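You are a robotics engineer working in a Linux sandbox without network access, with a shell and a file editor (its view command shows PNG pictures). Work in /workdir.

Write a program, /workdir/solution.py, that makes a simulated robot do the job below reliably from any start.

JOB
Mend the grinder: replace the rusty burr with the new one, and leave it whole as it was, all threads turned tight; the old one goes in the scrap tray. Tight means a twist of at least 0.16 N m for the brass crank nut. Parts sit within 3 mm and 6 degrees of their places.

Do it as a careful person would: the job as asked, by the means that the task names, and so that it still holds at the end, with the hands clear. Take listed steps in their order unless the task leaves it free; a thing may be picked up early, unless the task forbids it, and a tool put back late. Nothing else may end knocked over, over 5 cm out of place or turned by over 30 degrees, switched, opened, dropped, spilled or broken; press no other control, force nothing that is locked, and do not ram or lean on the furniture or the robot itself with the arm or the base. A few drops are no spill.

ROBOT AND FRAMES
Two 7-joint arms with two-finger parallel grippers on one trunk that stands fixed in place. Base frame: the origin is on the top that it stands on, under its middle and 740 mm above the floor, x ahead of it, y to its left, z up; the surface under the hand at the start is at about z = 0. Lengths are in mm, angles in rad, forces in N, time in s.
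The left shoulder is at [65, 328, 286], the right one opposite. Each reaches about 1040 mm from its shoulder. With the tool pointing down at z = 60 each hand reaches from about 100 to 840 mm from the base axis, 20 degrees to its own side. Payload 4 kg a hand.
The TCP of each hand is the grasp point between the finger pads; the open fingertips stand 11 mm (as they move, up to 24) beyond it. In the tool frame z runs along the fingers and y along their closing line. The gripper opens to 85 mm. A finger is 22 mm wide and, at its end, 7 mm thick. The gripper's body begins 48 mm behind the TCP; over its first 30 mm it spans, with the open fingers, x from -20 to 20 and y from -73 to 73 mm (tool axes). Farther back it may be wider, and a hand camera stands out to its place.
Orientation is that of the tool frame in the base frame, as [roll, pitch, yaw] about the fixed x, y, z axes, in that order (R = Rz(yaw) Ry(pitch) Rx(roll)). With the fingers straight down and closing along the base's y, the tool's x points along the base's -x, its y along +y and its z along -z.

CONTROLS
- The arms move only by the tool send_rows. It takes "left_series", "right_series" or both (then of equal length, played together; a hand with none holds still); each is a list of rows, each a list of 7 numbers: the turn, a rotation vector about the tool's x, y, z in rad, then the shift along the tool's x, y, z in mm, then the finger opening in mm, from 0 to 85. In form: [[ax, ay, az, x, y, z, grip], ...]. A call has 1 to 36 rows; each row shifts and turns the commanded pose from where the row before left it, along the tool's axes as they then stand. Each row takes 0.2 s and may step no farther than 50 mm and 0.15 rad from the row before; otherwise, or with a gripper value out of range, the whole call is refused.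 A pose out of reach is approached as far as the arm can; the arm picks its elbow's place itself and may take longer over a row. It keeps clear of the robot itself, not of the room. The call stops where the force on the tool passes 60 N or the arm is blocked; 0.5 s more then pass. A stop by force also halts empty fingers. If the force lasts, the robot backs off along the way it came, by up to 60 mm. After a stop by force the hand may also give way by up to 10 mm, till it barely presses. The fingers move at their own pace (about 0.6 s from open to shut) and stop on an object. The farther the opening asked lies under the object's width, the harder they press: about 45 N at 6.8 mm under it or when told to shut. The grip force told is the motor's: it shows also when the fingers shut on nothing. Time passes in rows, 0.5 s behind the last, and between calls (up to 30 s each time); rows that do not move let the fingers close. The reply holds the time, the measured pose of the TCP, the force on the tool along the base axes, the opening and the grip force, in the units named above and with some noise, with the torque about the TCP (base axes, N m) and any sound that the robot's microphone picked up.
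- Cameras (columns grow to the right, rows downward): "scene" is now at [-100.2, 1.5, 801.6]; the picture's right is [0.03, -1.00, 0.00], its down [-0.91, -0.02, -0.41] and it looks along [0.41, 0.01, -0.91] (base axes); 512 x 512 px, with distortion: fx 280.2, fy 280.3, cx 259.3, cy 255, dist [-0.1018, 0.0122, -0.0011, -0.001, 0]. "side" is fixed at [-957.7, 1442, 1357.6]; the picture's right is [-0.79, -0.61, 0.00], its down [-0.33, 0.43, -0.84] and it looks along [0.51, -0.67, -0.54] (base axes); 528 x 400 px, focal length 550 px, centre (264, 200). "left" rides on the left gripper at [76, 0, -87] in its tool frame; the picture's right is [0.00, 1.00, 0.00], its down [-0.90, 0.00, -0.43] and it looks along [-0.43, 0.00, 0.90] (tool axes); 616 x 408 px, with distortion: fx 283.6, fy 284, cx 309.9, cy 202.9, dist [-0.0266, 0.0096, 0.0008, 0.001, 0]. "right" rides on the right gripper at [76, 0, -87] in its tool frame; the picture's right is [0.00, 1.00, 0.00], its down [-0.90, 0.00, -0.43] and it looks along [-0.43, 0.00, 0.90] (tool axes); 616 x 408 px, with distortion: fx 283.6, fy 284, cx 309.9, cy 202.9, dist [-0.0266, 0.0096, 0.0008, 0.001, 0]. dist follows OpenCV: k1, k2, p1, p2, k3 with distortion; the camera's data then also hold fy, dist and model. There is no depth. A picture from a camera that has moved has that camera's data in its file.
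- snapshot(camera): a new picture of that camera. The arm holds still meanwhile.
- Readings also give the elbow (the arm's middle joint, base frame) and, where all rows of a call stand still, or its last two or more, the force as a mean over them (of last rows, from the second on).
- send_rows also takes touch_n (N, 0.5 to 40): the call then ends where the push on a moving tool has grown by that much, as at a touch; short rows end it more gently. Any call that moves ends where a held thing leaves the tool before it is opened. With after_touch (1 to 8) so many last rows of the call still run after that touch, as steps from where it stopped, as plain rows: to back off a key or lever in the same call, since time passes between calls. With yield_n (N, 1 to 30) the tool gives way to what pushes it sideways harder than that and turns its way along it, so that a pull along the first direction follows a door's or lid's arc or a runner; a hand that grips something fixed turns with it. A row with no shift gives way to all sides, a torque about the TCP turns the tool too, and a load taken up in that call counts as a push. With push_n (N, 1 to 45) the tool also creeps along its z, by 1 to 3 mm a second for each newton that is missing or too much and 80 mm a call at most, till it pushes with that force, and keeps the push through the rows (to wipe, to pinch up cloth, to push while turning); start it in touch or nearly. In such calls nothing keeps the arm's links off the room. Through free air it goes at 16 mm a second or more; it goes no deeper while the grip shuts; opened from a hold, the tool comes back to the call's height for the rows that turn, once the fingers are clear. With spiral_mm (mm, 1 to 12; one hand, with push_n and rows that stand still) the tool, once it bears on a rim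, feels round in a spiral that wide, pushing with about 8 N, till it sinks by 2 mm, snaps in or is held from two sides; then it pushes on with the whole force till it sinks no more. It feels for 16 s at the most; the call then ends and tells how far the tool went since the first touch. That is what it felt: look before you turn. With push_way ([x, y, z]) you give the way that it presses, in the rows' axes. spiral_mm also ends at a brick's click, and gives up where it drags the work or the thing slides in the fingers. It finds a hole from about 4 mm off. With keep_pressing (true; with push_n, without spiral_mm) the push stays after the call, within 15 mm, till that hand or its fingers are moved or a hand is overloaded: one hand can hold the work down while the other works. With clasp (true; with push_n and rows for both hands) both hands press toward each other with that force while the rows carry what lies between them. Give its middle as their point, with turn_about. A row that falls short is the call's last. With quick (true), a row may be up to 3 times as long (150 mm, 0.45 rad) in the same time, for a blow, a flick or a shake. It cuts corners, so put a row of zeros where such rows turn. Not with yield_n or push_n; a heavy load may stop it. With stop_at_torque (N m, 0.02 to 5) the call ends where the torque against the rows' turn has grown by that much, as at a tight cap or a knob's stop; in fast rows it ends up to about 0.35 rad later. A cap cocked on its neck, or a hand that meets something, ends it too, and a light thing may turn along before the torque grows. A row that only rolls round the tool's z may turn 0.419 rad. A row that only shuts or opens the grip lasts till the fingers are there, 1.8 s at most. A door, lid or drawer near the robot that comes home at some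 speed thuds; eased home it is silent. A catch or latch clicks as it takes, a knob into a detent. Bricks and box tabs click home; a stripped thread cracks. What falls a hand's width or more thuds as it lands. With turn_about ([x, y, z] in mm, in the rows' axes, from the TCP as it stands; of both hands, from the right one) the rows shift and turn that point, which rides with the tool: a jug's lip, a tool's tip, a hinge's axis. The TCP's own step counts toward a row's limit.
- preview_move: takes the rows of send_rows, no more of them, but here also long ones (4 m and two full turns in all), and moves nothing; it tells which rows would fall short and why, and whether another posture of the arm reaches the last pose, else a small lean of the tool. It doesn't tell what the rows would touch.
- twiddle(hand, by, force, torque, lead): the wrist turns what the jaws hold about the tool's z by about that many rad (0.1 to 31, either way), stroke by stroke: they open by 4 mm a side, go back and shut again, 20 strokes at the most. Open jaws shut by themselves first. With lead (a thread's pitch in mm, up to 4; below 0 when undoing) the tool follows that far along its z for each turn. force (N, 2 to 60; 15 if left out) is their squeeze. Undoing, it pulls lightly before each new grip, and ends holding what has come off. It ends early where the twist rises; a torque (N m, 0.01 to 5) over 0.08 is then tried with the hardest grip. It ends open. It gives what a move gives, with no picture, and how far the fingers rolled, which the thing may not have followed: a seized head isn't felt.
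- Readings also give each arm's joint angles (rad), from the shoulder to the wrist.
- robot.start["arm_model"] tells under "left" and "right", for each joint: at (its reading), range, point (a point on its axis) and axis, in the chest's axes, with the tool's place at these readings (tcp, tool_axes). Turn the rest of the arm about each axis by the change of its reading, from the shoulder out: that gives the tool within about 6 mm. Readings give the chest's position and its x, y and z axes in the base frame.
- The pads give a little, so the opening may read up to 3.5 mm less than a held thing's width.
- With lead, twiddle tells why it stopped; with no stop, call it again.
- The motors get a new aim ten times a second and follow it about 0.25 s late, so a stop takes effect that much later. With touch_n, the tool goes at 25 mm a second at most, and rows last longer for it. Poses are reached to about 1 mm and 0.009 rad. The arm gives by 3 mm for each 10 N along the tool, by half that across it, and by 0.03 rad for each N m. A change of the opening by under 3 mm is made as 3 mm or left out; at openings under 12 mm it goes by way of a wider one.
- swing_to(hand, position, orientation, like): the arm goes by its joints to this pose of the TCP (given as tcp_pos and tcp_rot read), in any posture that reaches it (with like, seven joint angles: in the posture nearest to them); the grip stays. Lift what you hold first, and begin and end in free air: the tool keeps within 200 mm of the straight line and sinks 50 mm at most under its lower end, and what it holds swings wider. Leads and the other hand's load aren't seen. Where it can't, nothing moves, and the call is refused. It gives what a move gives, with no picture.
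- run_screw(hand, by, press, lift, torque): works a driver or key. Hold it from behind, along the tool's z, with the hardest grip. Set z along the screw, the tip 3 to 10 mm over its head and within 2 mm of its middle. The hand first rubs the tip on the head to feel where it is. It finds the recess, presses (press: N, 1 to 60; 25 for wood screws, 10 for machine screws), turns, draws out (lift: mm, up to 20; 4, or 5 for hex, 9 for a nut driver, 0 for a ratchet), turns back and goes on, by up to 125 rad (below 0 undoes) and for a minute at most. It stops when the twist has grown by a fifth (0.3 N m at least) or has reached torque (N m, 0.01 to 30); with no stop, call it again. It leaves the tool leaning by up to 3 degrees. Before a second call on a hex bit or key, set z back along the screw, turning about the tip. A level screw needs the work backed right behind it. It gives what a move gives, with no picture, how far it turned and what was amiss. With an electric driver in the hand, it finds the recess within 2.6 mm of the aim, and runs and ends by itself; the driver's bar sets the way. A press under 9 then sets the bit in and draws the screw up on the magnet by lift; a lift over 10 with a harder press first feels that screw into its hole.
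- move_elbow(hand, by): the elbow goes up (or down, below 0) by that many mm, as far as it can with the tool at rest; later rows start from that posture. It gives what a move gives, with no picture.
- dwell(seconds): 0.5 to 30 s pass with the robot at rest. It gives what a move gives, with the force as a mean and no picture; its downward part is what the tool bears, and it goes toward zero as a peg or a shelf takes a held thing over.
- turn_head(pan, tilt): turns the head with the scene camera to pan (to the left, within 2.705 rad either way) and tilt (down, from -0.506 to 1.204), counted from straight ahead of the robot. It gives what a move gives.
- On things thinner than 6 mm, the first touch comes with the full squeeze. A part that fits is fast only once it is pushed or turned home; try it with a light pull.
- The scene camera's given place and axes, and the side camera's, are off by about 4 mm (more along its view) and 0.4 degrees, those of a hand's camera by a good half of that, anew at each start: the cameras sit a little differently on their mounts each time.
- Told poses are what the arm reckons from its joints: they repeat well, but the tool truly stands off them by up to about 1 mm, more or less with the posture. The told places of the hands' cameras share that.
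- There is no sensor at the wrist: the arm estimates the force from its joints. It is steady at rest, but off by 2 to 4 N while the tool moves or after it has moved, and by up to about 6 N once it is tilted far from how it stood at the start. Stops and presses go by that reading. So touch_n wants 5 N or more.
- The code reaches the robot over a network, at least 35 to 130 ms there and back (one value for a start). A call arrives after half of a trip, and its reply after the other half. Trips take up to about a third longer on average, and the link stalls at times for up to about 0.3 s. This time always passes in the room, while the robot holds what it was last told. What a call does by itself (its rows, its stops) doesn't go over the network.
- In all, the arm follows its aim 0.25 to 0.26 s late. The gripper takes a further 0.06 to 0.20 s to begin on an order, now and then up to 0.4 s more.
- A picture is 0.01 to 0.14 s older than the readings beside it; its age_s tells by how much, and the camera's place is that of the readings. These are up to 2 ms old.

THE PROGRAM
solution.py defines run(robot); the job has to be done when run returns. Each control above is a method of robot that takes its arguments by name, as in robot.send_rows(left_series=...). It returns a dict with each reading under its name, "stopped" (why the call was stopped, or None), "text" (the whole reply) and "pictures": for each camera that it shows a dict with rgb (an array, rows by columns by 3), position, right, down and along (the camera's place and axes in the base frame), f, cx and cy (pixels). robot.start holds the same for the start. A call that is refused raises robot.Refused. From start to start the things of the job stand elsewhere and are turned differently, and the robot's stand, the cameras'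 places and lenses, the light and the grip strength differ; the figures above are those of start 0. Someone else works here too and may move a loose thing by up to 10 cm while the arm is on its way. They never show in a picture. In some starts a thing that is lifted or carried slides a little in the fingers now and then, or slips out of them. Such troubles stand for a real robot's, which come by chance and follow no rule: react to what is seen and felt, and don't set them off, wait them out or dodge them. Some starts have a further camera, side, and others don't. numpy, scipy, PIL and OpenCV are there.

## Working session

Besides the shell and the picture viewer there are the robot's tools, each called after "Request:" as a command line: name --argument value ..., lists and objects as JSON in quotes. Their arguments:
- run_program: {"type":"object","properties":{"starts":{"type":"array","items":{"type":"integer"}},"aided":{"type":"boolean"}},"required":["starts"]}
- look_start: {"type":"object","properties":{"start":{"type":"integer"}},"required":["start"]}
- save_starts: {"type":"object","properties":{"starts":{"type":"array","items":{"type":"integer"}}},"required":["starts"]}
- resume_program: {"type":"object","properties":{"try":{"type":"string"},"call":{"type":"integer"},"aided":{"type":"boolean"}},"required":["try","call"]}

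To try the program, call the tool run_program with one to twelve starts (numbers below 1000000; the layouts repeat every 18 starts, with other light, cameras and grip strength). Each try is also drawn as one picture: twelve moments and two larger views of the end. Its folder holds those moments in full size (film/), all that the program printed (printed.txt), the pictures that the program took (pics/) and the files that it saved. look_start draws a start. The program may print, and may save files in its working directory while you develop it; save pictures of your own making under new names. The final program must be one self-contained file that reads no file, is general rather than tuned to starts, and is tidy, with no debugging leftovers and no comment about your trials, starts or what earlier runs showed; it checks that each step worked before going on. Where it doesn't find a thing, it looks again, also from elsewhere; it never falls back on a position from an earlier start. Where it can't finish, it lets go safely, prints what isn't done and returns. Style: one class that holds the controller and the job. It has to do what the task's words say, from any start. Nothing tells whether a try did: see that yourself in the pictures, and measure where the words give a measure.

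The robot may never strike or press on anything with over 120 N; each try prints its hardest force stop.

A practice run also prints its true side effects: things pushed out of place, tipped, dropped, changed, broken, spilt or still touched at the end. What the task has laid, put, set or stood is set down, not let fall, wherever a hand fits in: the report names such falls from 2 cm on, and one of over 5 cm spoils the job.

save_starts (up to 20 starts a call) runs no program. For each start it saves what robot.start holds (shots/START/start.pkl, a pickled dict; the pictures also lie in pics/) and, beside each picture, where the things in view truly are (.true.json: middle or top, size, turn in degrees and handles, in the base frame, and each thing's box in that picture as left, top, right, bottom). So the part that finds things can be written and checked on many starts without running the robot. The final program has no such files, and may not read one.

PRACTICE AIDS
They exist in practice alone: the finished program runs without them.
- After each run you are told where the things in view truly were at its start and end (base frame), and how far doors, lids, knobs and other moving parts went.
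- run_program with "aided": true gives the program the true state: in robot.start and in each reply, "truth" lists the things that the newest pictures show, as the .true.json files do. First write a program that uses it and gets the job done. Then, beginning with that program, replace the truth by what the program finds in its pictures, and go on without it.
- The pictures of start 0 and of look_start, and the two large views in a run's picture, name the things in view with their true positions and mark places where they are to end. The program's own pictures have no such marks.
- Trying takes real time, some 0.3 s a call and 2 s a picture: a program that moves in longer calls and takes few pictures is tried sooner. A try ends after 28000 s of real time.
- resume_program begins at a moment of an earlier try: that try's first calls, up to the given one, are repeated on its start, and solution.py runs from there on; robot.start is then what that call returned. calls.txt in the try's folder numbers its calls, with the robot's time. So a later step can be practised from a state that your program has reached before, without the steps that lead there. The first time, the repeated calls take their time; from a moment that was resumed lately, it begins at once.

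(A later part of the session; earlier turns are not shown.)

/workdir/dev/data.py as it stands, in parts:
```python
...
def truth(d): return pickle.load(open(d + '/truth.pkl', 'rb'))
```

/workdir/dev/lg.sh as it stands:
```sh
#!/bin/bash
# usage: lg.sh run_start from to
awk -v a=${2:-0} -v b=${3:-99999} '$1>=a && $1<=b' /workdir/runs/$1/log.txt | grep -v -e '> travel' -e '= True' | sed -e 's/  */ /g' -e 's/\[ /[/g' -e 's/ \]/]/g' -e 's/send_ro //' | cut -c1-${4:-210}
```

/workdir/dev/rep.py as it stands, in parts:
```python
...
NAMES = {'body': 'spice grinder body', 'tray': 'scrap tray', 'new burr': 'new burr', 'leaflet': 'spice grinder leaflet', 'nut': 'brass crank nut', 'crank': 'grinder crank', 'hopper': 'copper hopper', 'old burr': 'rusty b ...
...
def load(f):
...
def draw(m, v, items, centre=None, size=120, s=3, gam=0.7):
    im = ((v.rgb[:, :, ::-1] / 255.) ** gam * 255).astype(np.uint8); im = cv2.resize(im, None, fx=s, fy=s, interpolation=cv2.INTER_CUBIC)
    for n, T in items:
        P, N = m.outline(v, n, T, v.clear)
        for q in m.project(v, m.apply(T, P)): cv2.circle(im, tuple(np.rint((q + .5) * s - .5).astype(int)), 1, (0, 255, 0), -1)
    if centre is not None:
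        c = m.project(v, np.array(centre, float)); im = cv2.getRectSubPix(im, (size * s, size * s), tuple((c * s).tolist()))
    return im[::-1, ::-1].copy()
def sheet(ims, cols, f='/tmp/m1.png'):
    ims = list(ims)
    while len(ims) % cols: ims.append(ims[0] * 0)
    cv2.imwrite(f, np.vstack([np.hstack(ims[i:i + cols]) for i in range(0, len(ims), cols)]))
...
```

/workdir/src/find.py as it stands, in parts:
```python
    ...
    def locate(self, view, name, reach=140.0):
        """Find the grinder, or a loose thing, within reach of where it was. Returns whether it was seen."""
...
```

View /tmp/m1.png

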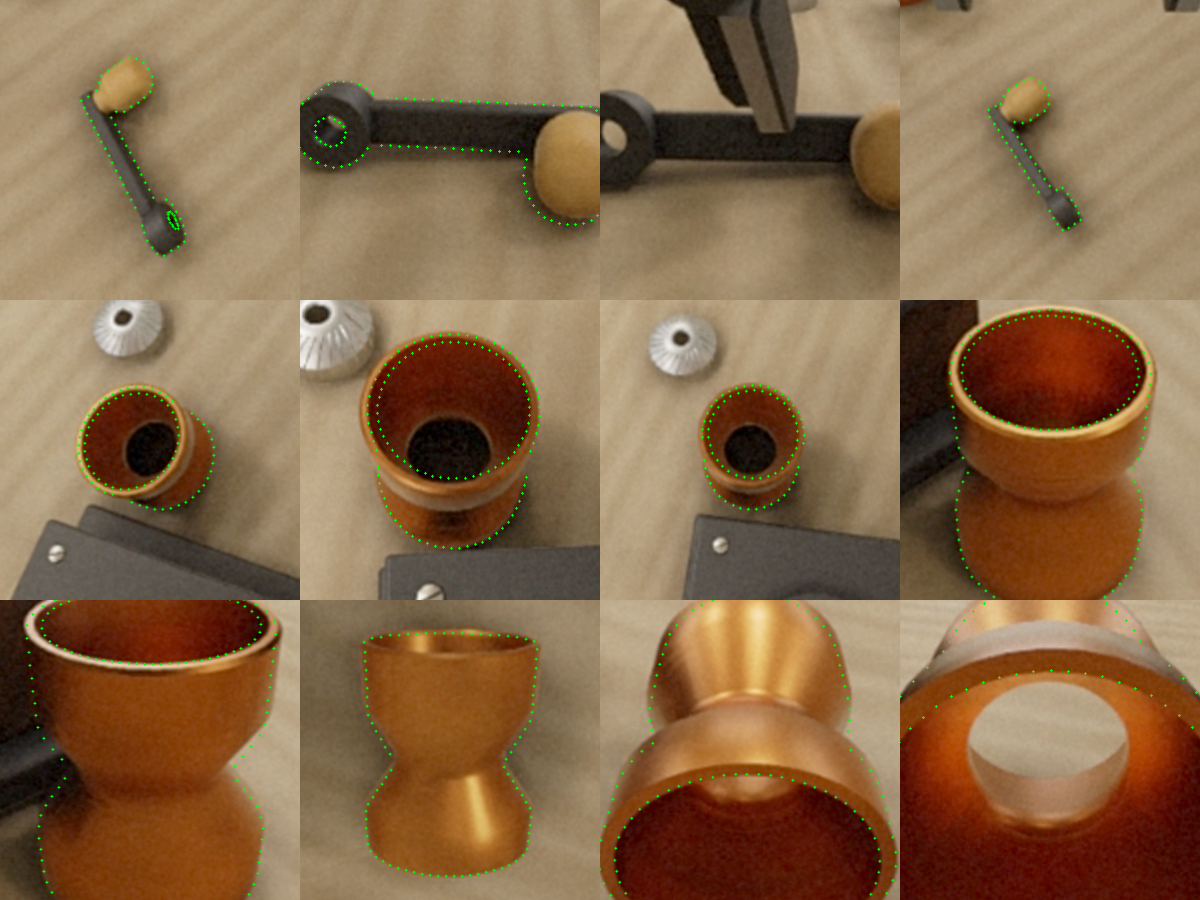

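Request:
resume_program --try "029_start12" --call 222 --aided true

```text
start 12: the program ran to its end; ended at 533 s after 98 calls; force stops 0; side effects: sm burr old was dropped, not set down; picture: runs/035_start12/film.png
truly, at the start (base frame, mm): spice grinder body middle [562.0, -32.0, 86.0], turned 58.0 degrees; new burr middle [413.0, 87.0, 11.0], turned 80.0 degrees; copper hopper middle [562.0, -32.0, 105.0], turned 58.0 degrees; grinder crank middle [582.0, 0.0, 162.0], turned 58.0 degrees; brass crank nut middle [562.0, -32.0, 166.0], turned 58.0 degrees; rusty burr middle [562.0, -32.0, 86.0], turned 58.0 degrees; scrap tray top [803.0, -92.0, 4.0], turned 35.0 degrees
truly, at the end (base frame, mm): spice grinder body middle [562.0, -32.0, 86.0], turned 58.0 degrees; new burr middle [413.0, 87.0, 11.0], turned 80.0 degrees; copper hopper middle [540.0, -324.0, 33.0], turned 28.0 degrees; grinder crank middle [674.0, -236.0, 20.0], turned -170.0 degrees; brass crank nut middle [510.0, -205.0, 8.0], turned 107.0 degrees; rusty burr middle [823.0, -43.0, 18.0], turned 108.0 degrees; scrap tray top [802.0, -86.0, 4.0], turned 36.0 degrees; scrap tray middle [802.0, -86.0, 11.0], turned 36.0 degrees; spice grinder leaflet middle [830.0, 241.0, 133.0], turned 6.0 degrees
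Setback: the old burr has slipped out of the fingers.
Setback: the old burr does not stay in its place.
Setback: the arm finds no way to its aim.
Setback: the arm finds no way to its aim.
Setback: the arm finds no way to its aim.
Setback: the arm finds no way to its aim.
Setback: the arm finds no way to its aim.
Setback: the arm finds no way to its aim.
Setback: the arm finds no way to its aim.
Setback: the arm finds no way to its aim.
EXC Failed('the arm finds no way to its aim')
old burr [823.0, -43.0, 18.0] y108.0 t160
```

```bash
cd /workdir && dev/lg.sh 035_start12 376 500 250 | grep -e IDENT -e MOVED -e unreach -e RAISED -e "stopped" -e GRIP | cut -c1-235 | head -40
```

```text
 377.0 !! MOVED rusty burr [805.0, -91.0, 118.0] -> [804.0, -67.0, 15.0] 63.0 180
 385.7 IDENT old burr 0.94 variant 2 est-true [0.1 -0.4 -4.] tilt 180
 403.6 IDENT old burr 0.76 variant 2 est-true [0. -0.2 0.1] tilt 180
 411.5 IDENT old burr 0.59 variant 2 est-true [-0.2 0.1 0.5] tilt 180
 416.8 GRIP -0.6 0.0
 418.6 !! MOVED scrap tray [803.0, -92.0, 11.0] -> [802.0, -86.0, 11.0] 36.0 0
 418.6 #19 7 [798.9 -64. 108.2] w 35.1 F [0.7 -0.8 -2.1] q [0.5 1.1 -0. 0.7 0.6 1. 1.8] ez 458 est-true [-18.9 -23.8 76.3] tilt 160 stopped in row 7 (right hand): the held thing left the tool; the commanded pose is now the measured one
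 418.6 !! RAISED Setback the old burr has slipped out of the fingers
 434.4 IDENT old burr 0.88 variant 2 est-true [-1.8 -2.7 -7.] tilt 160
 449.4 IDENT old burr 0.47 variant 1 est-true [1.7 3. 4.] tilt 160
 456.8 IDENT old burr 0.90 variant 0 est-true [-2. -3.3 -7.] tilt 160
 468.2 IDENT old burr 0.70 variant 2 est-true [-1.2 -2.5 -7.] tilt 160
 475.9 IDENT old burr 0.41 variant 1 est-true [-1. -3.5 3.8] tilt 160
 483.5 IDENT old burr 0.88 variant 0 est-true [-1.8 -3.8 -7.] tilt 160
 495.0 IDENT old burr 0.63 variant 2 est-true [-1.1 -2. -3.1] tilt 160
```

```bash
cd /workdir && dev/lg.sh 035_start12 403 419 200 | grep -v -e spot -e refine -e '> ' ; grep unreach runs/035_start12/log.txt | sed 's/  */ /g' | cut -c1-230 | sed -n '1p;5p;9p;$p'; cat > /tmp/a.py <<'E'
exec(open('/workdir/dev/rep.py').read())
ims=[]
for n in (2,3,5,8):
    m,v=load('/workdir/runs/035_start12/v_%03d.pkl'%n)
    t=m.truth[NAMES['old burr']]; m.locate(v,'old burr')
    ims.append(draw(m,v,[('old burr',m.at['old burr'])],t['centre'],300,1))
sheet(ims,4)
E
python3 /tmp/a.py
```

```text
 403.6 #8 18 12 [799. -64.7 96.5] w 62.4 F [-0.2 0.1 1.2] q [0.5 1.2 -0. 0.7 0.6 1. 1.8] ez 449 
 403.6 #9 PIC 2
 403.6 IDENT old burr 0.76 variant 2 est-true [0. -0.2 0.1] tilt 180
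 406.0 #10 1 [798.8 -63.8 100.] w 62.4 F [-0.5 -0.5 0.] q [0.5 1.2 -0. 0.7 0.6 1. 1.8] ez 451 
 408.5 #11 6 8 [798.1 -64.4 50.] w 62.4 F [-0.2 -0.4 0.9] q [0.5 1.2 0. 0.7 0.6 1. 1.8] ez 427 
 409.3 #12 1 [798.4 -64.4 47.5] w 62.4 F [0.2 -1.1 -0.3] q [0.5 1.2 0. 0.7 0.6 1. 1.8] ez 427 
 410.0 #13 1 [798.6 -64.4 47.9] w 62.4 F [0.1 -1.2 -0.6] q [0.5 1.2 0. 0.7 0.6 1. 1.8] ez 427 
 410.8 #14 1 [798.3 -63. 48.] w 62.4 F [0.5 -1.2 -0.4] q [0.5 1.2 0. 0.7 0.6 1. 1.8] ez 425 
 411.5 #15 1 [798.2 -63.9 48.7] w 62.4 F [0.4 -1.3 -1.5] q [0.5 1.2 0. 0.8 0.6 0.9 1.7] ez 429 
 411.5 #16 PIC 3
 411.5 IDENT old burr 0.59 variant 2 est-true [-0.2 0.1 0.5] tilt 180
 415.2 #17 7 7 [798.8 -64.9 29.8] w 62.4 F [1. 0.3 1.9] q [0.5 1.3 0. 0.8 0.6 0.9 1.7] ez 417 
 416.8 #18 1 [798.3 -64.5 29.4] w 43.7 F [0.5 -0.3 1.1] q [0.5 1.3 0. 0.8 0.6 0.9 1.7] ez 417 
 416.8 GRIP -0.6 0.0
 418.6 #19 7 [798.9 -64. 108.2] w 35.1 F [0.7 -0.8 -2.1] q [0.5 1.1 -0. 0.7 0.6 1. 1.8] ez 458 est-true [-18.9 -23.8 76.3] tilt 160 stopped in row 7 (right hand): the held thing left the tool; the com
 418.6 !! RAISED Setback the old burr has slipped out of the fingers
 512.0 ! unreachable [817.9 -51. 240.1] [823.3 -43.1 103.6] z [0.0, 0.0, -1.0] 27 row 6, 7, 8, 9, 10, 11, 12, 13, 14, 15, 16, 17, 18, 19, 20, 21, 22, 23, 24, 25, 26, 27 (row 6: joint 4 at its end (1 is at the shou
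 520.7 ! unreachable [817.9 -51.3 240.9] [823.3 -43.1 103.6] z [0.0, 0.0, -1.0] 9 row 3, 4, 5, 6, 7, 8, 9 (row 3: joint 4 at its end (1 is at the shoulder); short by 2.0 mm and 0.087 rad; no clear posture reaches 
 532.7 ! unreachable [818. -51.3 240.8] [823.3 -43.1 103.6] z [0.0, 0.0, -1.0] 9 row 3, 4, 5, 6, 7, 8, 9 (row 3: joint 4 at its end (1 is at the shoulder); short by 2.0 mm and 0.087 rad; no clear posture reaches 
 532.7 ! unreachable [818. -51.3 240.8] [823.3 -43.1 103.6] z [0.0, 0.0, -1.0] 9 row 3, 4, 5, 6, 7, 8, 9 (row 3: joint 4 at its end (1 is at the shoulder); short by 2.0 mm and 0.087 rad; no clear posture reaches 
```

View /tmp/m1.png

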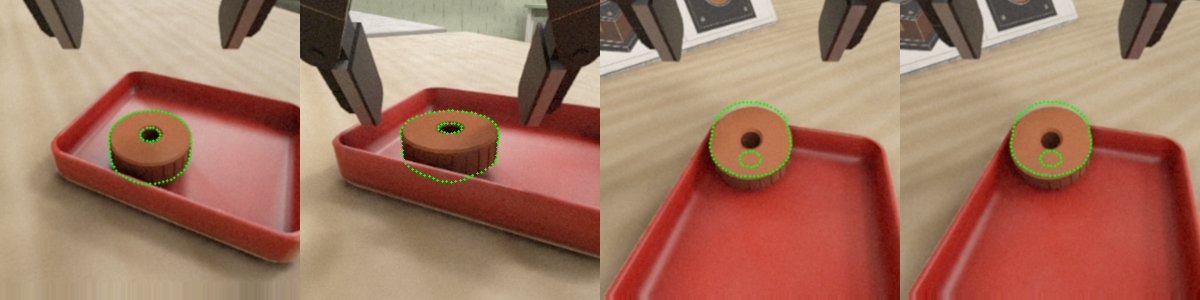

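```bash
cd /workdir; ls; wc -l src/*.py; cat build.sh
```

```text
build.sh
dev
pics
runs
shots
solution.py
src
src_bak1
src_bak2
start0
  283 src/find.py
   38 src/geom.py
   77 src/head.py
  386 src/job.py
  109 src/models.py
  225 src/motion.py
    4 src/tail.py
  222 src/vision.py
 1344 total
#!/bin/bash
cd /workdir
cat src/head.py src/geom.py src/models.py src/vision.py src/motion.py src/find.py src/job.py > solution.py
if [ "$1" = dev ]; then
python3 - >> solution.py <<'PY'
import re
s=open('/workdir/src/find.py').read()+open('/workdir/src/job.py').read()
skip='look is_round colour_fit sight over aim_at choose_grip places cell map_table seat record hiders lock grasp_pose clear_height upright run persist lose roll regrip free_place fit_hold'.split()
print('\n\nDEV_METHODS =',[n for n in re.findall(r'\n    def (\w+)\(self',s) if n not in skip]+['travel'])
PY
cat dev/log.py >> solution.py; [ -n "$2" ] && cat "$2" >> solution.py
else cat src/tail.py >> solution.py; fi
python3 -c "import solution"
```

```bash
cd /workdir; cat src/head.py src/geom.py src/models.py
```

```text
"""Replace the rusty burr of a spice grinder with the new one, and put the grinder together again.

Lengths are in mm and angles in rad. A pose is a 4 x 4 matrix in the base frame; the origin of a
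thing lies on its axis, at its foot.
"""
from types import SimpleNamespace

import cv2
import numpy as np
from numpy.linalg import inv, norm
from scipy.ndimage import maximum_filter1d
from scipy.optimize import least_squares
from scipy.spatial import ConvexHull
from scipy.spatial.transform import Rotation


UP = np.array([0.0, 0.0, 1.0])
DOWN = np.diag([-1.0, 1.0, -1.0, 1.0])


class Mender:
    """The controller and the job."""

    class Setback(Exception):
        """A step went wrong, but may be tried again."""

    class NoWay(Setback):
        """The arm cannot get to a pose, and has not moved."""

    class Failed(Exception):
        """The job cannot go on."""

    UPPER_ARM, FOREARM, HAND = 420.8, 314.3, 309.6
    REST = [0.15, 0.0, 0.0, 1.2, 0.0, 1.94, 1.57]
    TRAY_FLOOR, PLATE, SHAFT_TOP = 4.0, 72.0, 172.0
    PITCH, TURNS, TIGHT = 1.25, 6.0, 0.16
    CLEAR = 270.0

    # The height of each part's foot on the grinder, and the height where it first has to fit.
    SEAT = {'old burr': 75.0, 'new burr': 75.0, 'hopper': 72.0, 'crank': 145.0, 'nut': 158.0}
    ENTRY = {'new burr': 172.0, 'hopper': 88.0, 'crank': 172.0, 'nut': 172.0}

    # The hand leans to take a burr, as the shaft would meet its palm.
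    BURR_GRIP = SimpleNamespace(yaw=0.0, lean=0.675, tcp=(5.3, 0, 27.0), wide=62, shut=36, width=43.6)
    GRIPS = {
        'nut': SimpleNamespace(yaw=0.0, lean=0.0, tcp=(0, 0, 25.5), wide=50, shut=20, width=29.6),
        'crank': SimpleNamespace(yaw=0.0, lean=0.0, tcp=(25.5, 0, 25.0), wide=34, shut=0, width=13.0),
        'hopper': SimpleNamespace(yaw=0.0, lean=0.0, tcp=(0, 0, 67.0), wide=80, shut=51, width=58.0),
        'old burr': BURR_GRIP, 'new burr': BURR_GRIP,
    }

    # For a part that has fallen over: the point gripped, the width there, and the lowest height for a finger.
    FALLEN_GRIPS = {'nut': ((0, 0, 10), 29.6, 0), 'crank': ((72.5, 0, 24.5), 24.0, 7), 'hopper': ((0, 0, 11), 52.8, 0),
                    'old burr': ((0, 0, 6.5), 43.6, 0), 'new burr': ((0, 0, 6.5), 43.6, 0)}

    # Balls that cover the hand and its cameras: x, y, z in the tool frame, and radius.
    HAND_BALLS = np.array([
        [0, 30, 5, 16], [0, -30, 5, 16], [0, 50, -35, 24], [0, -50, -35, 24], [0, 42, -65, 30], [0, -42, -65, 30],
        [0, 0, -95, 45], [0, 0, -145, 48], [0, 0, -200, 48], [0, 0, -255, 52], [0, 0, -310, 58],
        [80, 0, -95, 28], [60, 25, -165, 32], [60, -25, -165, 32]], float)

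    def __init__(self, robot):
        self.robot = robot
        self.readings = dict(robot.start)
        self.shapes = self.build_shapes()
        self.lies = {name: self.build_lies(name) for name in self.GRIPS}
        self.hand = self.shoulder = self.aim = self.goal = None
        self.opening = 85.0
        self.mount = np.eye(4)
        self.wood = self.table = self.bare = self.inland = None
        self.at = {}
        self.fitted = {name: self.pose(self.SEAT[name] * UP) for name in ('old burr', 'hopper', 'crank', 'nut')}
        self.crank_yaw = None
        self.grip = self.held = self.hold = self.lost = None
        self.fallen = set()
        self.awkward = []

    # ------------------------------------------------------------------ geometry

    @staticmethod
    def pose(place=(0, 0, 0), turn=(0, 0, 0)):
        matrix = np.eye(4)
        matrix[:3, :3] = Rotation.from_rotvec(turn).as_matrix()
        matrix[:3, 3] = place
        return matrix

    @staticmethod
    def apply(pose, points):
        return np.asarray(points, float) @ pose[:3, :3].T + pose[:3, 3]

    @staticmethod
    def unit(vectors):
        return vectors / (norm(vectors, axis=-1, keepdims=True) + 1e-9)

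    @staticmethod
    def yaw_of(pose):
        return np.arctan2(pose[1, 0], pose[0, 0])

    @staticmethod
    def wrap(angle):
        return (angle + np.pi) % (2 * np.pi) - np.pi

    @staticmethod
    def ring(radius, z, x=0.0, y=0.0, count=48):
        angle = np.arange(count) * 2 * np.pi / count
        return np.column_stack([x + radius * np.cos(angle), y + radius * np.sin(angle), np.full(count, z)])

    @staticmethod
    def grid(*axes):
        return np.stack(np.meshgrid(*axes, indexing='ij'), -1).reshape(-1, len(axes)).astype(float)

    @staticmethod
    def ramp(value, zero, one):
        return np.clip((value - zero) / (one - zero), 0, 1)

    # ------------------------------------------------------------------ the things

    @staticmethod
    def shape(solids, lines=(), probes=(), halo=None, turns=1, period=2 * np.pi, bulk=None):
        """A thing, as the cameras see it and as the hand has to keep clear of it.

        solids are convex and give its outline; lines are closed edges on its faces, anticlockwise from outside.
        probes are points of a material; halo is the middle and radius of a circle clear of the first material.
        turns is the number of yaws worth telling apart within period; bulk is the room that it takes.
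        """
        bulk = bulk or solids
        return SimpleNamespace(solids=solids, lines=lines, probes=probes, halo=halo, bulk=bulk, lie=np.eye(4),
                               faces=[np.unique(ConvexHull(solid).equations.round(3), axis=0) for solid in bulk],
                               yaws=np.arange(turns) * period / turns)

    def build_shapes(self):
        ring, grid, shape = self.ring, self.grid, self.shape

        def lathe(*profile, x=0.0):
            return np.vstack([ring(radius, z, x) for radius, z in profile])

        def rounded(half_x, half_y, radius, z):
            corner = ring(radius, z, count=24)
            return corner + np.sign(corner.round(6)) * [half_x - radius, half_y - radius, 0]

        def on_page(along, up):
            points = grid(along, up)
            return np.column_stack([points[:, 0], 150 * points[:, 1] - 96, 265 * points[:, 1]])

        burr = [lathe((21.5, 0), (22, 0.6), (22, 12.5), (11, 22))], [ring(5.5, 21.5), ring(5.5, 0)[::-1]]
        return {
            'body': shape(
                [grid([-60, 60], [-60, 60], [66, 70.7])],
                [ring(3.35, 74.4, x, y, 16) for x, y in grid([-48, 48], [-48, 48])],
                [('dark', ring(54, 72, count=16)), ('dark', ring(42, 72, count=12))], (50 * UP, 135), 30, np.pi / 2,
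                [np.vstack([grid([-68, 68], [-68, 68], [0, 14]), grid([-60, 60], [-60, 60], [self.PLATE])]),
                 lathe((5, self.PLATE), (5, self.SHAFT_TOP))]),
            'nut': shape(
                [lathe((14.6, 5.1), (15.1, 5.7), (15.1, 14.4), (14.6, 15)), lathe((8.3, 0), (8.3, 5.1))],
                [ring(4.55, 14.8), ring(4.3, 0)[::-1], ring(8.3, 0)[::-1]],
                [('brass', ring(8, 10, count=10))], (10 * UP, 24)),
            'crank': shape(
                [lathe((11.5, 0.5), (11.5, 12.7)), grid([8, 78], [-6.5, 6.5], [0.5, 6.8]),
                 lathe((7, 10), (12, 17), (12, 32), (10.5, 36.5), (7, 39.3), (3, 40), x=72.5)],
                [ring(4.6, 12.7), ring(4.6, 0.5)[::-1]],
                [('dark', ring(7, 8, count=8)), ('brass', ring(6, 28, 72, count=8)),
                 ('dark', grid(np.arange(14, 40, 5), [-3, 3], [4])), ('no dark', ring(23, 6, count=12)[2:11])],
                turns=48),
            'hopper': shape(
                [lathe((26.4, 0.3), (26.4, 22), (19, 36)), lathe((19, 40), (29, 54.5), (29.1, 66))],
                [ring(25.9, 66), ring(23.3, 0.3)[::-1]],
                [('copper', np.vstack([ring(16, z, count=8) for z in (15, 33, 52)])),
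                 ('no wood', ring(24, 4, count=12)), ('no wood', ring(27, 62, count=12))], (33 * UP, 54)),
            'new burr': shape(*burr, [('steel', ring(14, 13, count=12))], (11 * UP, 34)),
            'old burr': shape(*burr, [('rust', ring(14, 13, count=12))], (11 * UP, 34)),
            'tray': shape(
                [np.vstack([rounded(62, 47, 10, 0), rounded(65, 50, 12, 20)])], [],
                [('red', ring(38, 10, count=12)), ('red', grid(np.linspace(-56, 56, 5), np.linspace(-41, 41, 4), [14])),
                 ('no red', np.vstack([grid([-76, 76], [-40, 0, 40], [11]), grid([-52, 0, 52], [-61, 61], [11])]))],
                turns=12, period=np.pi,
                bulk=[wall * [side, side, 1] for side in (1, -1)
                      for wall in (grid([60, 65], [-50, 50], [0, 22]), grid([-65, 65], [45, 50], [0, 22]))]),
            'leaflet': shape(
                [np.vstack([grid([-210, 210], [-96, 96], [0]), grid([-210, 210], [54], [265])])], [],
                [('no wood', ring(60, 30, count=8)),
                 ('paper', on_page(np.linspace(-195, 195, 9), np.linspace(0.06, 0.94, 6))),
                 ('no paper', np.vstack([on_page([-235, 235], np.linspace(0.1, 0.9, 5)),
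                                         on_page(np.linspace(-190, 190, 7), [-0.07, 1.08])])),
                 ('no wood', grid(np.linspace(-200, 200, 5), np.linspace(-85, 85, 4), [0])),
                 ('no paper', grid(np.linspace(-200, 200, 9), [-118], [0]))], turns=36),
            'idle hand': shape([grid([-95, 95], [-80, 80], [-330, 15])]),
        }

    def lay(self, name, yaw, tilt, turned):
        """A part that has fallen over by tilt, with the grips that pick it up.

        The first grip leans so that, after a quarter turn about its closing line, it sets the part down as turned.
        The others only carry a part on its side to a better place.
        """
        part, (contact, width, foot) = self.shapes[name], self.FALLEN_GRIPS[name]
        lie = self.pose(turn=(0, -tilt, 0)) @ self.pose(turn=yaw * UP) @ self.pose(-part.probes[0][1].mean(0))
        lie = self.raised(lie, -self.apply(lie, np.vstack(part.solids))[:, 2].min())
        on_side = tilt < 2
        shape = self.shape([self.apply(lie, solid) for solid in part.solids],
                           [self.apply(lie, line) for line in part.lines],
                           [(material, self.apply(lie, points)) for material, points in part.probes],
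                           part.halo and (self.apply(lie, part.halo[0]), part.halo[1]), 48 if on_side else 1)
        shape.lie, shape.grips = lie, []
        room = contact[2] - foot if on_side else width / 2
        for yaw, lean, then in [(0.0, -0.6, turned)] + [(0.0, 0.0, shape), (np.pi, 0.0, shape)] * on_side:
            sin, cos = np.sin(-lean), np.cos(lean)
            ahead = min(10 * sin, room - 1.7 - 11 * cos) if lean else 0.0
            tip = self.apply(lie, contact) + [ahead, 0, -10 * cos]
            tip[2] = max(tip[2], 1.7 + 11 * sin)
            shape.grips.append(SimpleNamespace(
                yaw=yaw, lean=lean, tcp=tip + self.fingertip(width) * np.array([-sin, 0, cos]),
                wide=width + 18, shut=width - 8, width=width, then=then))
        return shape

    def build_lies(self, name):
        """The ways that a part can lie on a level surface, upright first."""
        upright = self.shapes[name]
        upright.grips = [self.GRIPS[name]]
        if name == 'crank':
            return [upright] + [self.lay(name, yaw, tilt, upright)
                                for yaw in (np.pi / 2, -np.pi / 2) for tilt in (np.pi / 2, 1.31)]
        on_side = self.lay(name, 0.0, 1.52 if name == 'hopper' else np.pi / 2, upright)
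        return [upright, on_side, self.lay(name, 0.0, np.pi, on_side)]
```

```bash
cd /workdir; cat src/vision.py
```

```text
    # ------------------------------------------------------------------ pictures

    def develop(self, picture, tool=None, opening=None):
        """A picture with its camera, its gradients and how much each pixel looks like each material."""
        rgb = picture['rgb'].astype(np.float32)
        soft = cv2.GaussianBlur(rgb, (0, 0), 0.8)
        camera = self.pose(picture['position'])
        camera[:3, :3] = np.column_stack([picture['right'], picture['down'], picture['along']])
        view = SimpleNamespace(
            told=camera, camera=camera if tool is None else camera @ self.mount, tool=tool,
            focal=np.array([picture['f'], picture.get('fy', picture['f'])]),
            middle=np.array([picture['cx'], picture['cy']]) - 0.5, lens=picture.get('dist', np.zeros(5)),
            slopes=[cv2.Sobel(soft, cv2.CV_32F, *order) / 8 for order in ((1, 0), (0, 1))],
            clear=np.ones(rgb.shape[:2], np.float32))
        if tool is not None:
            for finger in self.fingers(opening):
                self.paint(view, view.clear, self.apply(tool, finger), 0)
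            view.clear = cv2.erode(view.clear, np.ones((7, 7)))
        level = np.log(soft + 8)
        tone = np.dstack([level[..., 1], level[..., 0] - level[..., 1], level[..., 2] - level[..., 1]])
        if self.wood is None:
            ahead = self.grid(np.arange(150, 650, 10), np.arange(-250, 250, 10), [0])
            self.wood = np.median(self.pick(tone, self.project(view, ahead)), 0)
        wood, pixels = self.wood, tone[::3, ::3].reshape(-1, 3)
        for width in (0.13, 0.09, 0.06):
            alike = pixels[(np.abs(pixels - wood) < [0.7, width, 1.3 * width]).all(1)]
            wood = np.median(alike, 0) if len(alike) > 300 else wood
        view.maps = self.materials(*np.moveaxis(tone - wood, -1, 0))
        return view

    def materials(self, light, red, blue):
        """Likeness to each material, from brightness and colour relative to the table's wood."""
        ramp = self.ramp
        grey = ramp(blue - red, 0.12, 0.22) * ramp(red, 0.06, 0)
        maps = {
            'wood': ramp(np.abs(red), 0.1, 0.06) * ramp(np.abs(blue), 0.15, 0.1) * ramp(light, -0.8, -0.6),
            'dark': ramp(light, -0.45, -0.7) * ramp(red, 0.25, 0.1),
            'steel': grey * ramp(light, -0.75, -0.5),
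            'brass': ramp(blue, -0.09, -0.18) * ramp(red + 0.15 * blue, 0.26, 0.17) * ramp(light, -1.1, -0.75),
            'copper': ramp(red, 0.12, 0.22) * ramp(blue, 0.14, 0.06),
            'rust': ramp(red, 0.15, 0.28) * ramp(blue, 0.06, -0.02),
            'red': ramp(red, 0.25, 0.42) * ramp(blue, -0.08, 0),
            'paper': grey * ramp(blue, 0.1, 0.15) * ramp(light, -0.4, -0.2),
        }
        return {**maps, **{'no ' + name: 1 - image for name, image in maps.items()}}

    def fingers(self, opening):
        """Both fingers with their links, as solids in the tool frame."""
        gap, tip = opening / 2, self.fingertip(opening)
        finger = np.vstack([self.grid([-11, 11], [gap, gap + 8], [tip]), self.grid([-11, 11], [gap], [tip - 38]),
                            self.grid([-14, 14], [gap + 22], [tip - 30])])
        links = np.vstack([self.grid([-20, 20], [gap + 3, gap + 28], [tip - 45]), self.grid([-20, 20], [12, 73], [-62])])
        return [solid * [1, side, 1] for solid in (finger, links) for side in (1, -1)]

    @staticmethod
    def fingertip(opening):
        """How far the fingertips stand beyond the TCP."""
        return np.sqrt(57.15 ** 2 - (opening / 2 - 5.9) ** 2) - 33.15

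    @staticmethod
    def project(view, points):
        local = (points - view.camera[:3, 3]) @ view.camera[:3, :3]
        depth = np.maximum(local[..., 2], 1.0)
        x, y = np.clip(local[..., 0] / depth, -4, 4), np.clip(local[..., 1] / depth, -4, 4)
        k1, k2, p1, p2, k3 = view.lens
        r2 = x * x + y * y
        gain = 1 + r2 * (k1 + r2 * (k2 + r2 * k3))
        bent = np.stack([x * gain + 2 * p1 * x * y + p2 * (r2 + 2 * x * x),
                         y * gain + 2 * p2 * x * y + p1 * (r2 + 2 * y * y)], -1)
        return bent * view.focal + view.middle

    @staticmethod
    def pick(image, pixels):
        """The image's values at the nearest pixels, zero outside it."""
        column, row = np.moveaxis(np.rint(pixels).astype(int), -1, 0)
        inside = (column >= 0) & (column < image.shape[1]) & (row >= 0) & (row < image.shape[0])
        values = image[row * inside, column * inside]
        values[~inside] = 0
        return values

    def paint(self, view, image, solid, value):
        pixels = np.clip(self.project(view, solid), -2000, 2000)
        cv2.fillConvexPoly(image, cv2.convexHull(np.rint(pixels).astype(np.int32)), value)

    def mask(self, view, names, moved=np.eye(4)):
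        """Where the view is hidden neither by the fingers nor by these things."""
        clear = np.ones_like(view.clear)
        for name in names:
            for solid in self.shapes[name].bulk:
                self.paint(view, clear, self.apply(moved @ self.at[name], solid), 0)
        return view.clear * cv2.erode(clear, np.ones((5, 5)))

    def likeness(self, view, name, places, yaw, clear, first=None):
        """How well the colours fit a thing that stands at each of the places, from 0 to 1."""
        shape, turn = self.shapes[name], self.pose(turn=yaw * UP)
        probes = shape.probes + [(material, points + self.SEAT[part] * UP) for part in ('hopper', 'nut')
                                 if name == 'body' and part in self.fitted for material, points in self.shapes[part].probes]
        groups = [(view.maps[material], places[:, None] + self.apply(turn, points)) for material, points in probes]
        if shape.halo:
            middle, radius = shape.halo
            middles = places + self.apply(turn, middle)
            ray = self.unit(middles - view.camera[:3, 3])
            across = self.unit(np.cross(ray, view.camera[:3, 0]))
            around = self.ring(radius, 0, count=16)[:, :2] @ np.stack([across, np.cross(ray, across)], 1)
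            groups.append((view.maps['no ' + shape.probes[0][0]], middles[:, None] + around))
        score = 1.0
        for image, points in groups[:first]:
            pixels = self.project(view, points)
            seen = self.pick(clear, pixels)
            score = score * (self.pick(image, pixels) * seen).sum(1) / np.maximum(seen.sum(1), 0.7 * seen.shape[1])
        return score

    def spot(self, view, name, places, step, clear):
        """The most likely pose of a thing among the places, by its colours, and how well they fit."""
        places = places[self.likeness(view, name, places, 0.0, clear, first=1) > 0.25]
        if not len(places):
            return np.eye(4), 0.0
        yaws = self.shapes[name].yaws if name != 'body' else np.zeros(1)
        spread = yaws[1] if len(yaws) > 1 else 0.0
        for _ in range(3):
            scores = np.array([self.likeness(view, name, places, yaw, clear) for yaw in yaws])
            turn, place = np.unravel_index(scores.argmax(), scores.shape)
            good = (scores[turn] >= 0.98 * scores.max()) & (norm(places - places[place], axis=1) < 4 * step)
            best, yaw = places[good].mean(0), yaws[turn]
            step, spread = step / 2, spread / 2
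            places = best + self.grid(np.arange(-4, 5), np.arange(-4, 5), [0]) * step
            yaws = np.unique(yaw + spread * np.arange(-2, 3))
        return self.pose(best, yaw * UP), scores.max()

    def outline(self, view, name, pose, clear):
        """Points on a thing's visible edges, in its own frame, and the edges' normals in the picture."""
        shape = self.shapes[name]
        hulls = []
        for solid in shape.solids:
            pixels = self.project(view, self.apply(pose, solid)).astype(np.float32)
            order = cv2.convexHull(pixels, returnPoints=False)[:, 0]
            hulls.append((solid[order], pixels[order]))
        eye = self.apply(inv(pose), view.camera[:3, 3])
        loops = [corners for corners, _ in hulls]
        loops += [line for line in shape.lines
                  if self.unit(np.cross(*np.diff(line[:3], axis=0))) @ self.unit(eye - line[0]) > 0.25]
        points, normals = [], []
        for index, corners in enumerate(loops):
            corners = np.vstack([corners, corners[:1]])
            pixels = self.project(view, self.apply(pose, corners))
            run = np.r_[0, np.cumsum(norm(np.diff(pixels, axis=0), axis=1))]
            marks = np.linspace(0, run[-1], int(np.clip(run[-1] / 4, 16, 60)), endpoint=False) + 0.3
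            before, here, after = (np.column_stack([np.interp(marks + shift, run, axis) for axis in corners.T])
                                   for shift in (-0.3, 0, 0.3))
            pixels = self.project(view, self.apply(pose, here))
            along = self.project(view, self.apply(pose, after)) - self.project(view, self.apply(pose, before))
            keep = self.pick(clear, pixels) > 0
            for other, (_, hull) in enumerate(hulls):
                if index < len(hulls) and other != index:
                    keep &= [cv2.pointPolygonTest(hull, tuple(pixel), True) < -1.5 for pixel in pixels]
            points.append(here[keep])
            normals.append(self.unit(along[keep, ::-1] * [1, -1]))
        return np.vstack(points), np.vstack(normals)

    @staticmethod
    def contrast(view, pixels, normals):
        """The strength of edges with these normals at these pixels (points by trials by 2)."""
        gx, gy = (cv2.remap(slope, pixels.astype(np.float32), None, cv2.INTER_CUBIC) for slope in view.slopes)
        nx, ny = normals[:, 0, None, None], normals[:, 1, None, None]
        across, along = norm(gx * nx + gy * ny, axis=-1), norm(gx * ny - gy * nx, axis=-1)
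        return np.maximum(across - 0.5 * along, 0)

    def shift_onto_edges(self, view, name, poses, reach, clear, plane=np.eye(3)[:2]):
        """The pose, among these shifted by up to reach in a plane, whose outline best lies on edges."""
        steps = np.linspace(-reach, reach, 2 * int(min(reach / 0.7, 14)) + 1)
        shifts = self.grid(steps, steps) @ plane
        best = (0.0, poses[0])
        for pose in poses:
            points, normals = self.outline(view, name, pose, clear)
            if len(points) >= 12:
                strength = self.contrast(view, self.project(view, self.apply(pose, points)[:, None] + shifts), normals)
                support = (strength / (strength + 8)).mean(0)
                if support.max() > best[0]:
                    best = (support.max(), self.pose(shifts[support.argmax()]) @ pose)
        return best[1]

    def edges(self, view, name, pose, width, clear):
        """The edges found within width pixels of a thing's outline: points, normals, pixels, weights."""
        points, normals = self.outline(view, name, pose, clear)
        if not len(points):
            return points, normals, normals, np.zeros(0)
        offsets = np.arange(-width, width + 0.01, 0.25)
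        pixels = self.project(view, self.apply(pose, points))
        strength = self.contrast(view, pixels[:, None] + normals[:, None] * offsets[:, None], normals)
        peaks = strength * (strength >= np.roll(strength, 1, 1)) * (strength >= np.roll(strength, -1, 1))
        peaks[:, [0, -1]] = 0
        best = (peaks * np.exp(-(offsets / width) ** 2)).argmax(1)
        peak = peaks[np.arange(len(points)), best]
        return points, normals, pixels + normals * offsets[best, None], self.ramp(peak, 2, 8)

    def fit(self, sightings, spread, arrange):
        """Fit parameters, with priors of this spread, so that outlines lie on the pictures' edges.

        sightings lists (view, name, mask); arrange(x) gives the pose for each of them.
        Returns the parameters and, for each sighting, the share of its outline that lies on an edge.
        """
        spread = np.array(spread, float)
        x = np.zeros(len(spread))

        def misses(x):
            return [((self.project(view, self.apply(pose, points)) - pixels) * normals).sum(1)
                    for (view, _, _), pose, (points, normals, pixels, _) in zip(sightings, arrange(x * spread), found)]

        for width, scale in ((4, 1.2), (3, 0.7), (2, 0.45), (2, 0.35)):
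            found = [self.edges(view, name, pose, width, clear) for (view, name, clear), pose in zip(sightings, arrange(x * spread))]
            weights = np.concatenate([each[3] for each in found])
            for _ in range(3):
                trust = np.sqrt(weights / (1 + (np.concatenate(misses(x)) / scale) ** 2))
                x = least_squares(lambda x: np.r_[np.concatenate(misses(x)) * trust, x], x, max_nfev=3).x
        shares = [(each[3] * (np.abs(miss) < 0.9)).sum() / max(len(miss), 24) for miss, each in zip(misses(x), found)]
        return x * spread, shares

    def refine(self, view, name, pose, spread, clear):
        """A thing's pose from its edges; spread bounds its shifts and turns along and about its own axes."""
        x, shares = self.fit([(view, name, clear)], spread, lambda x: [pose @ self.pose(x[:3], x[3:])])
        return pose @ self.pose(x[:3], x[3:]), shares[0]
```

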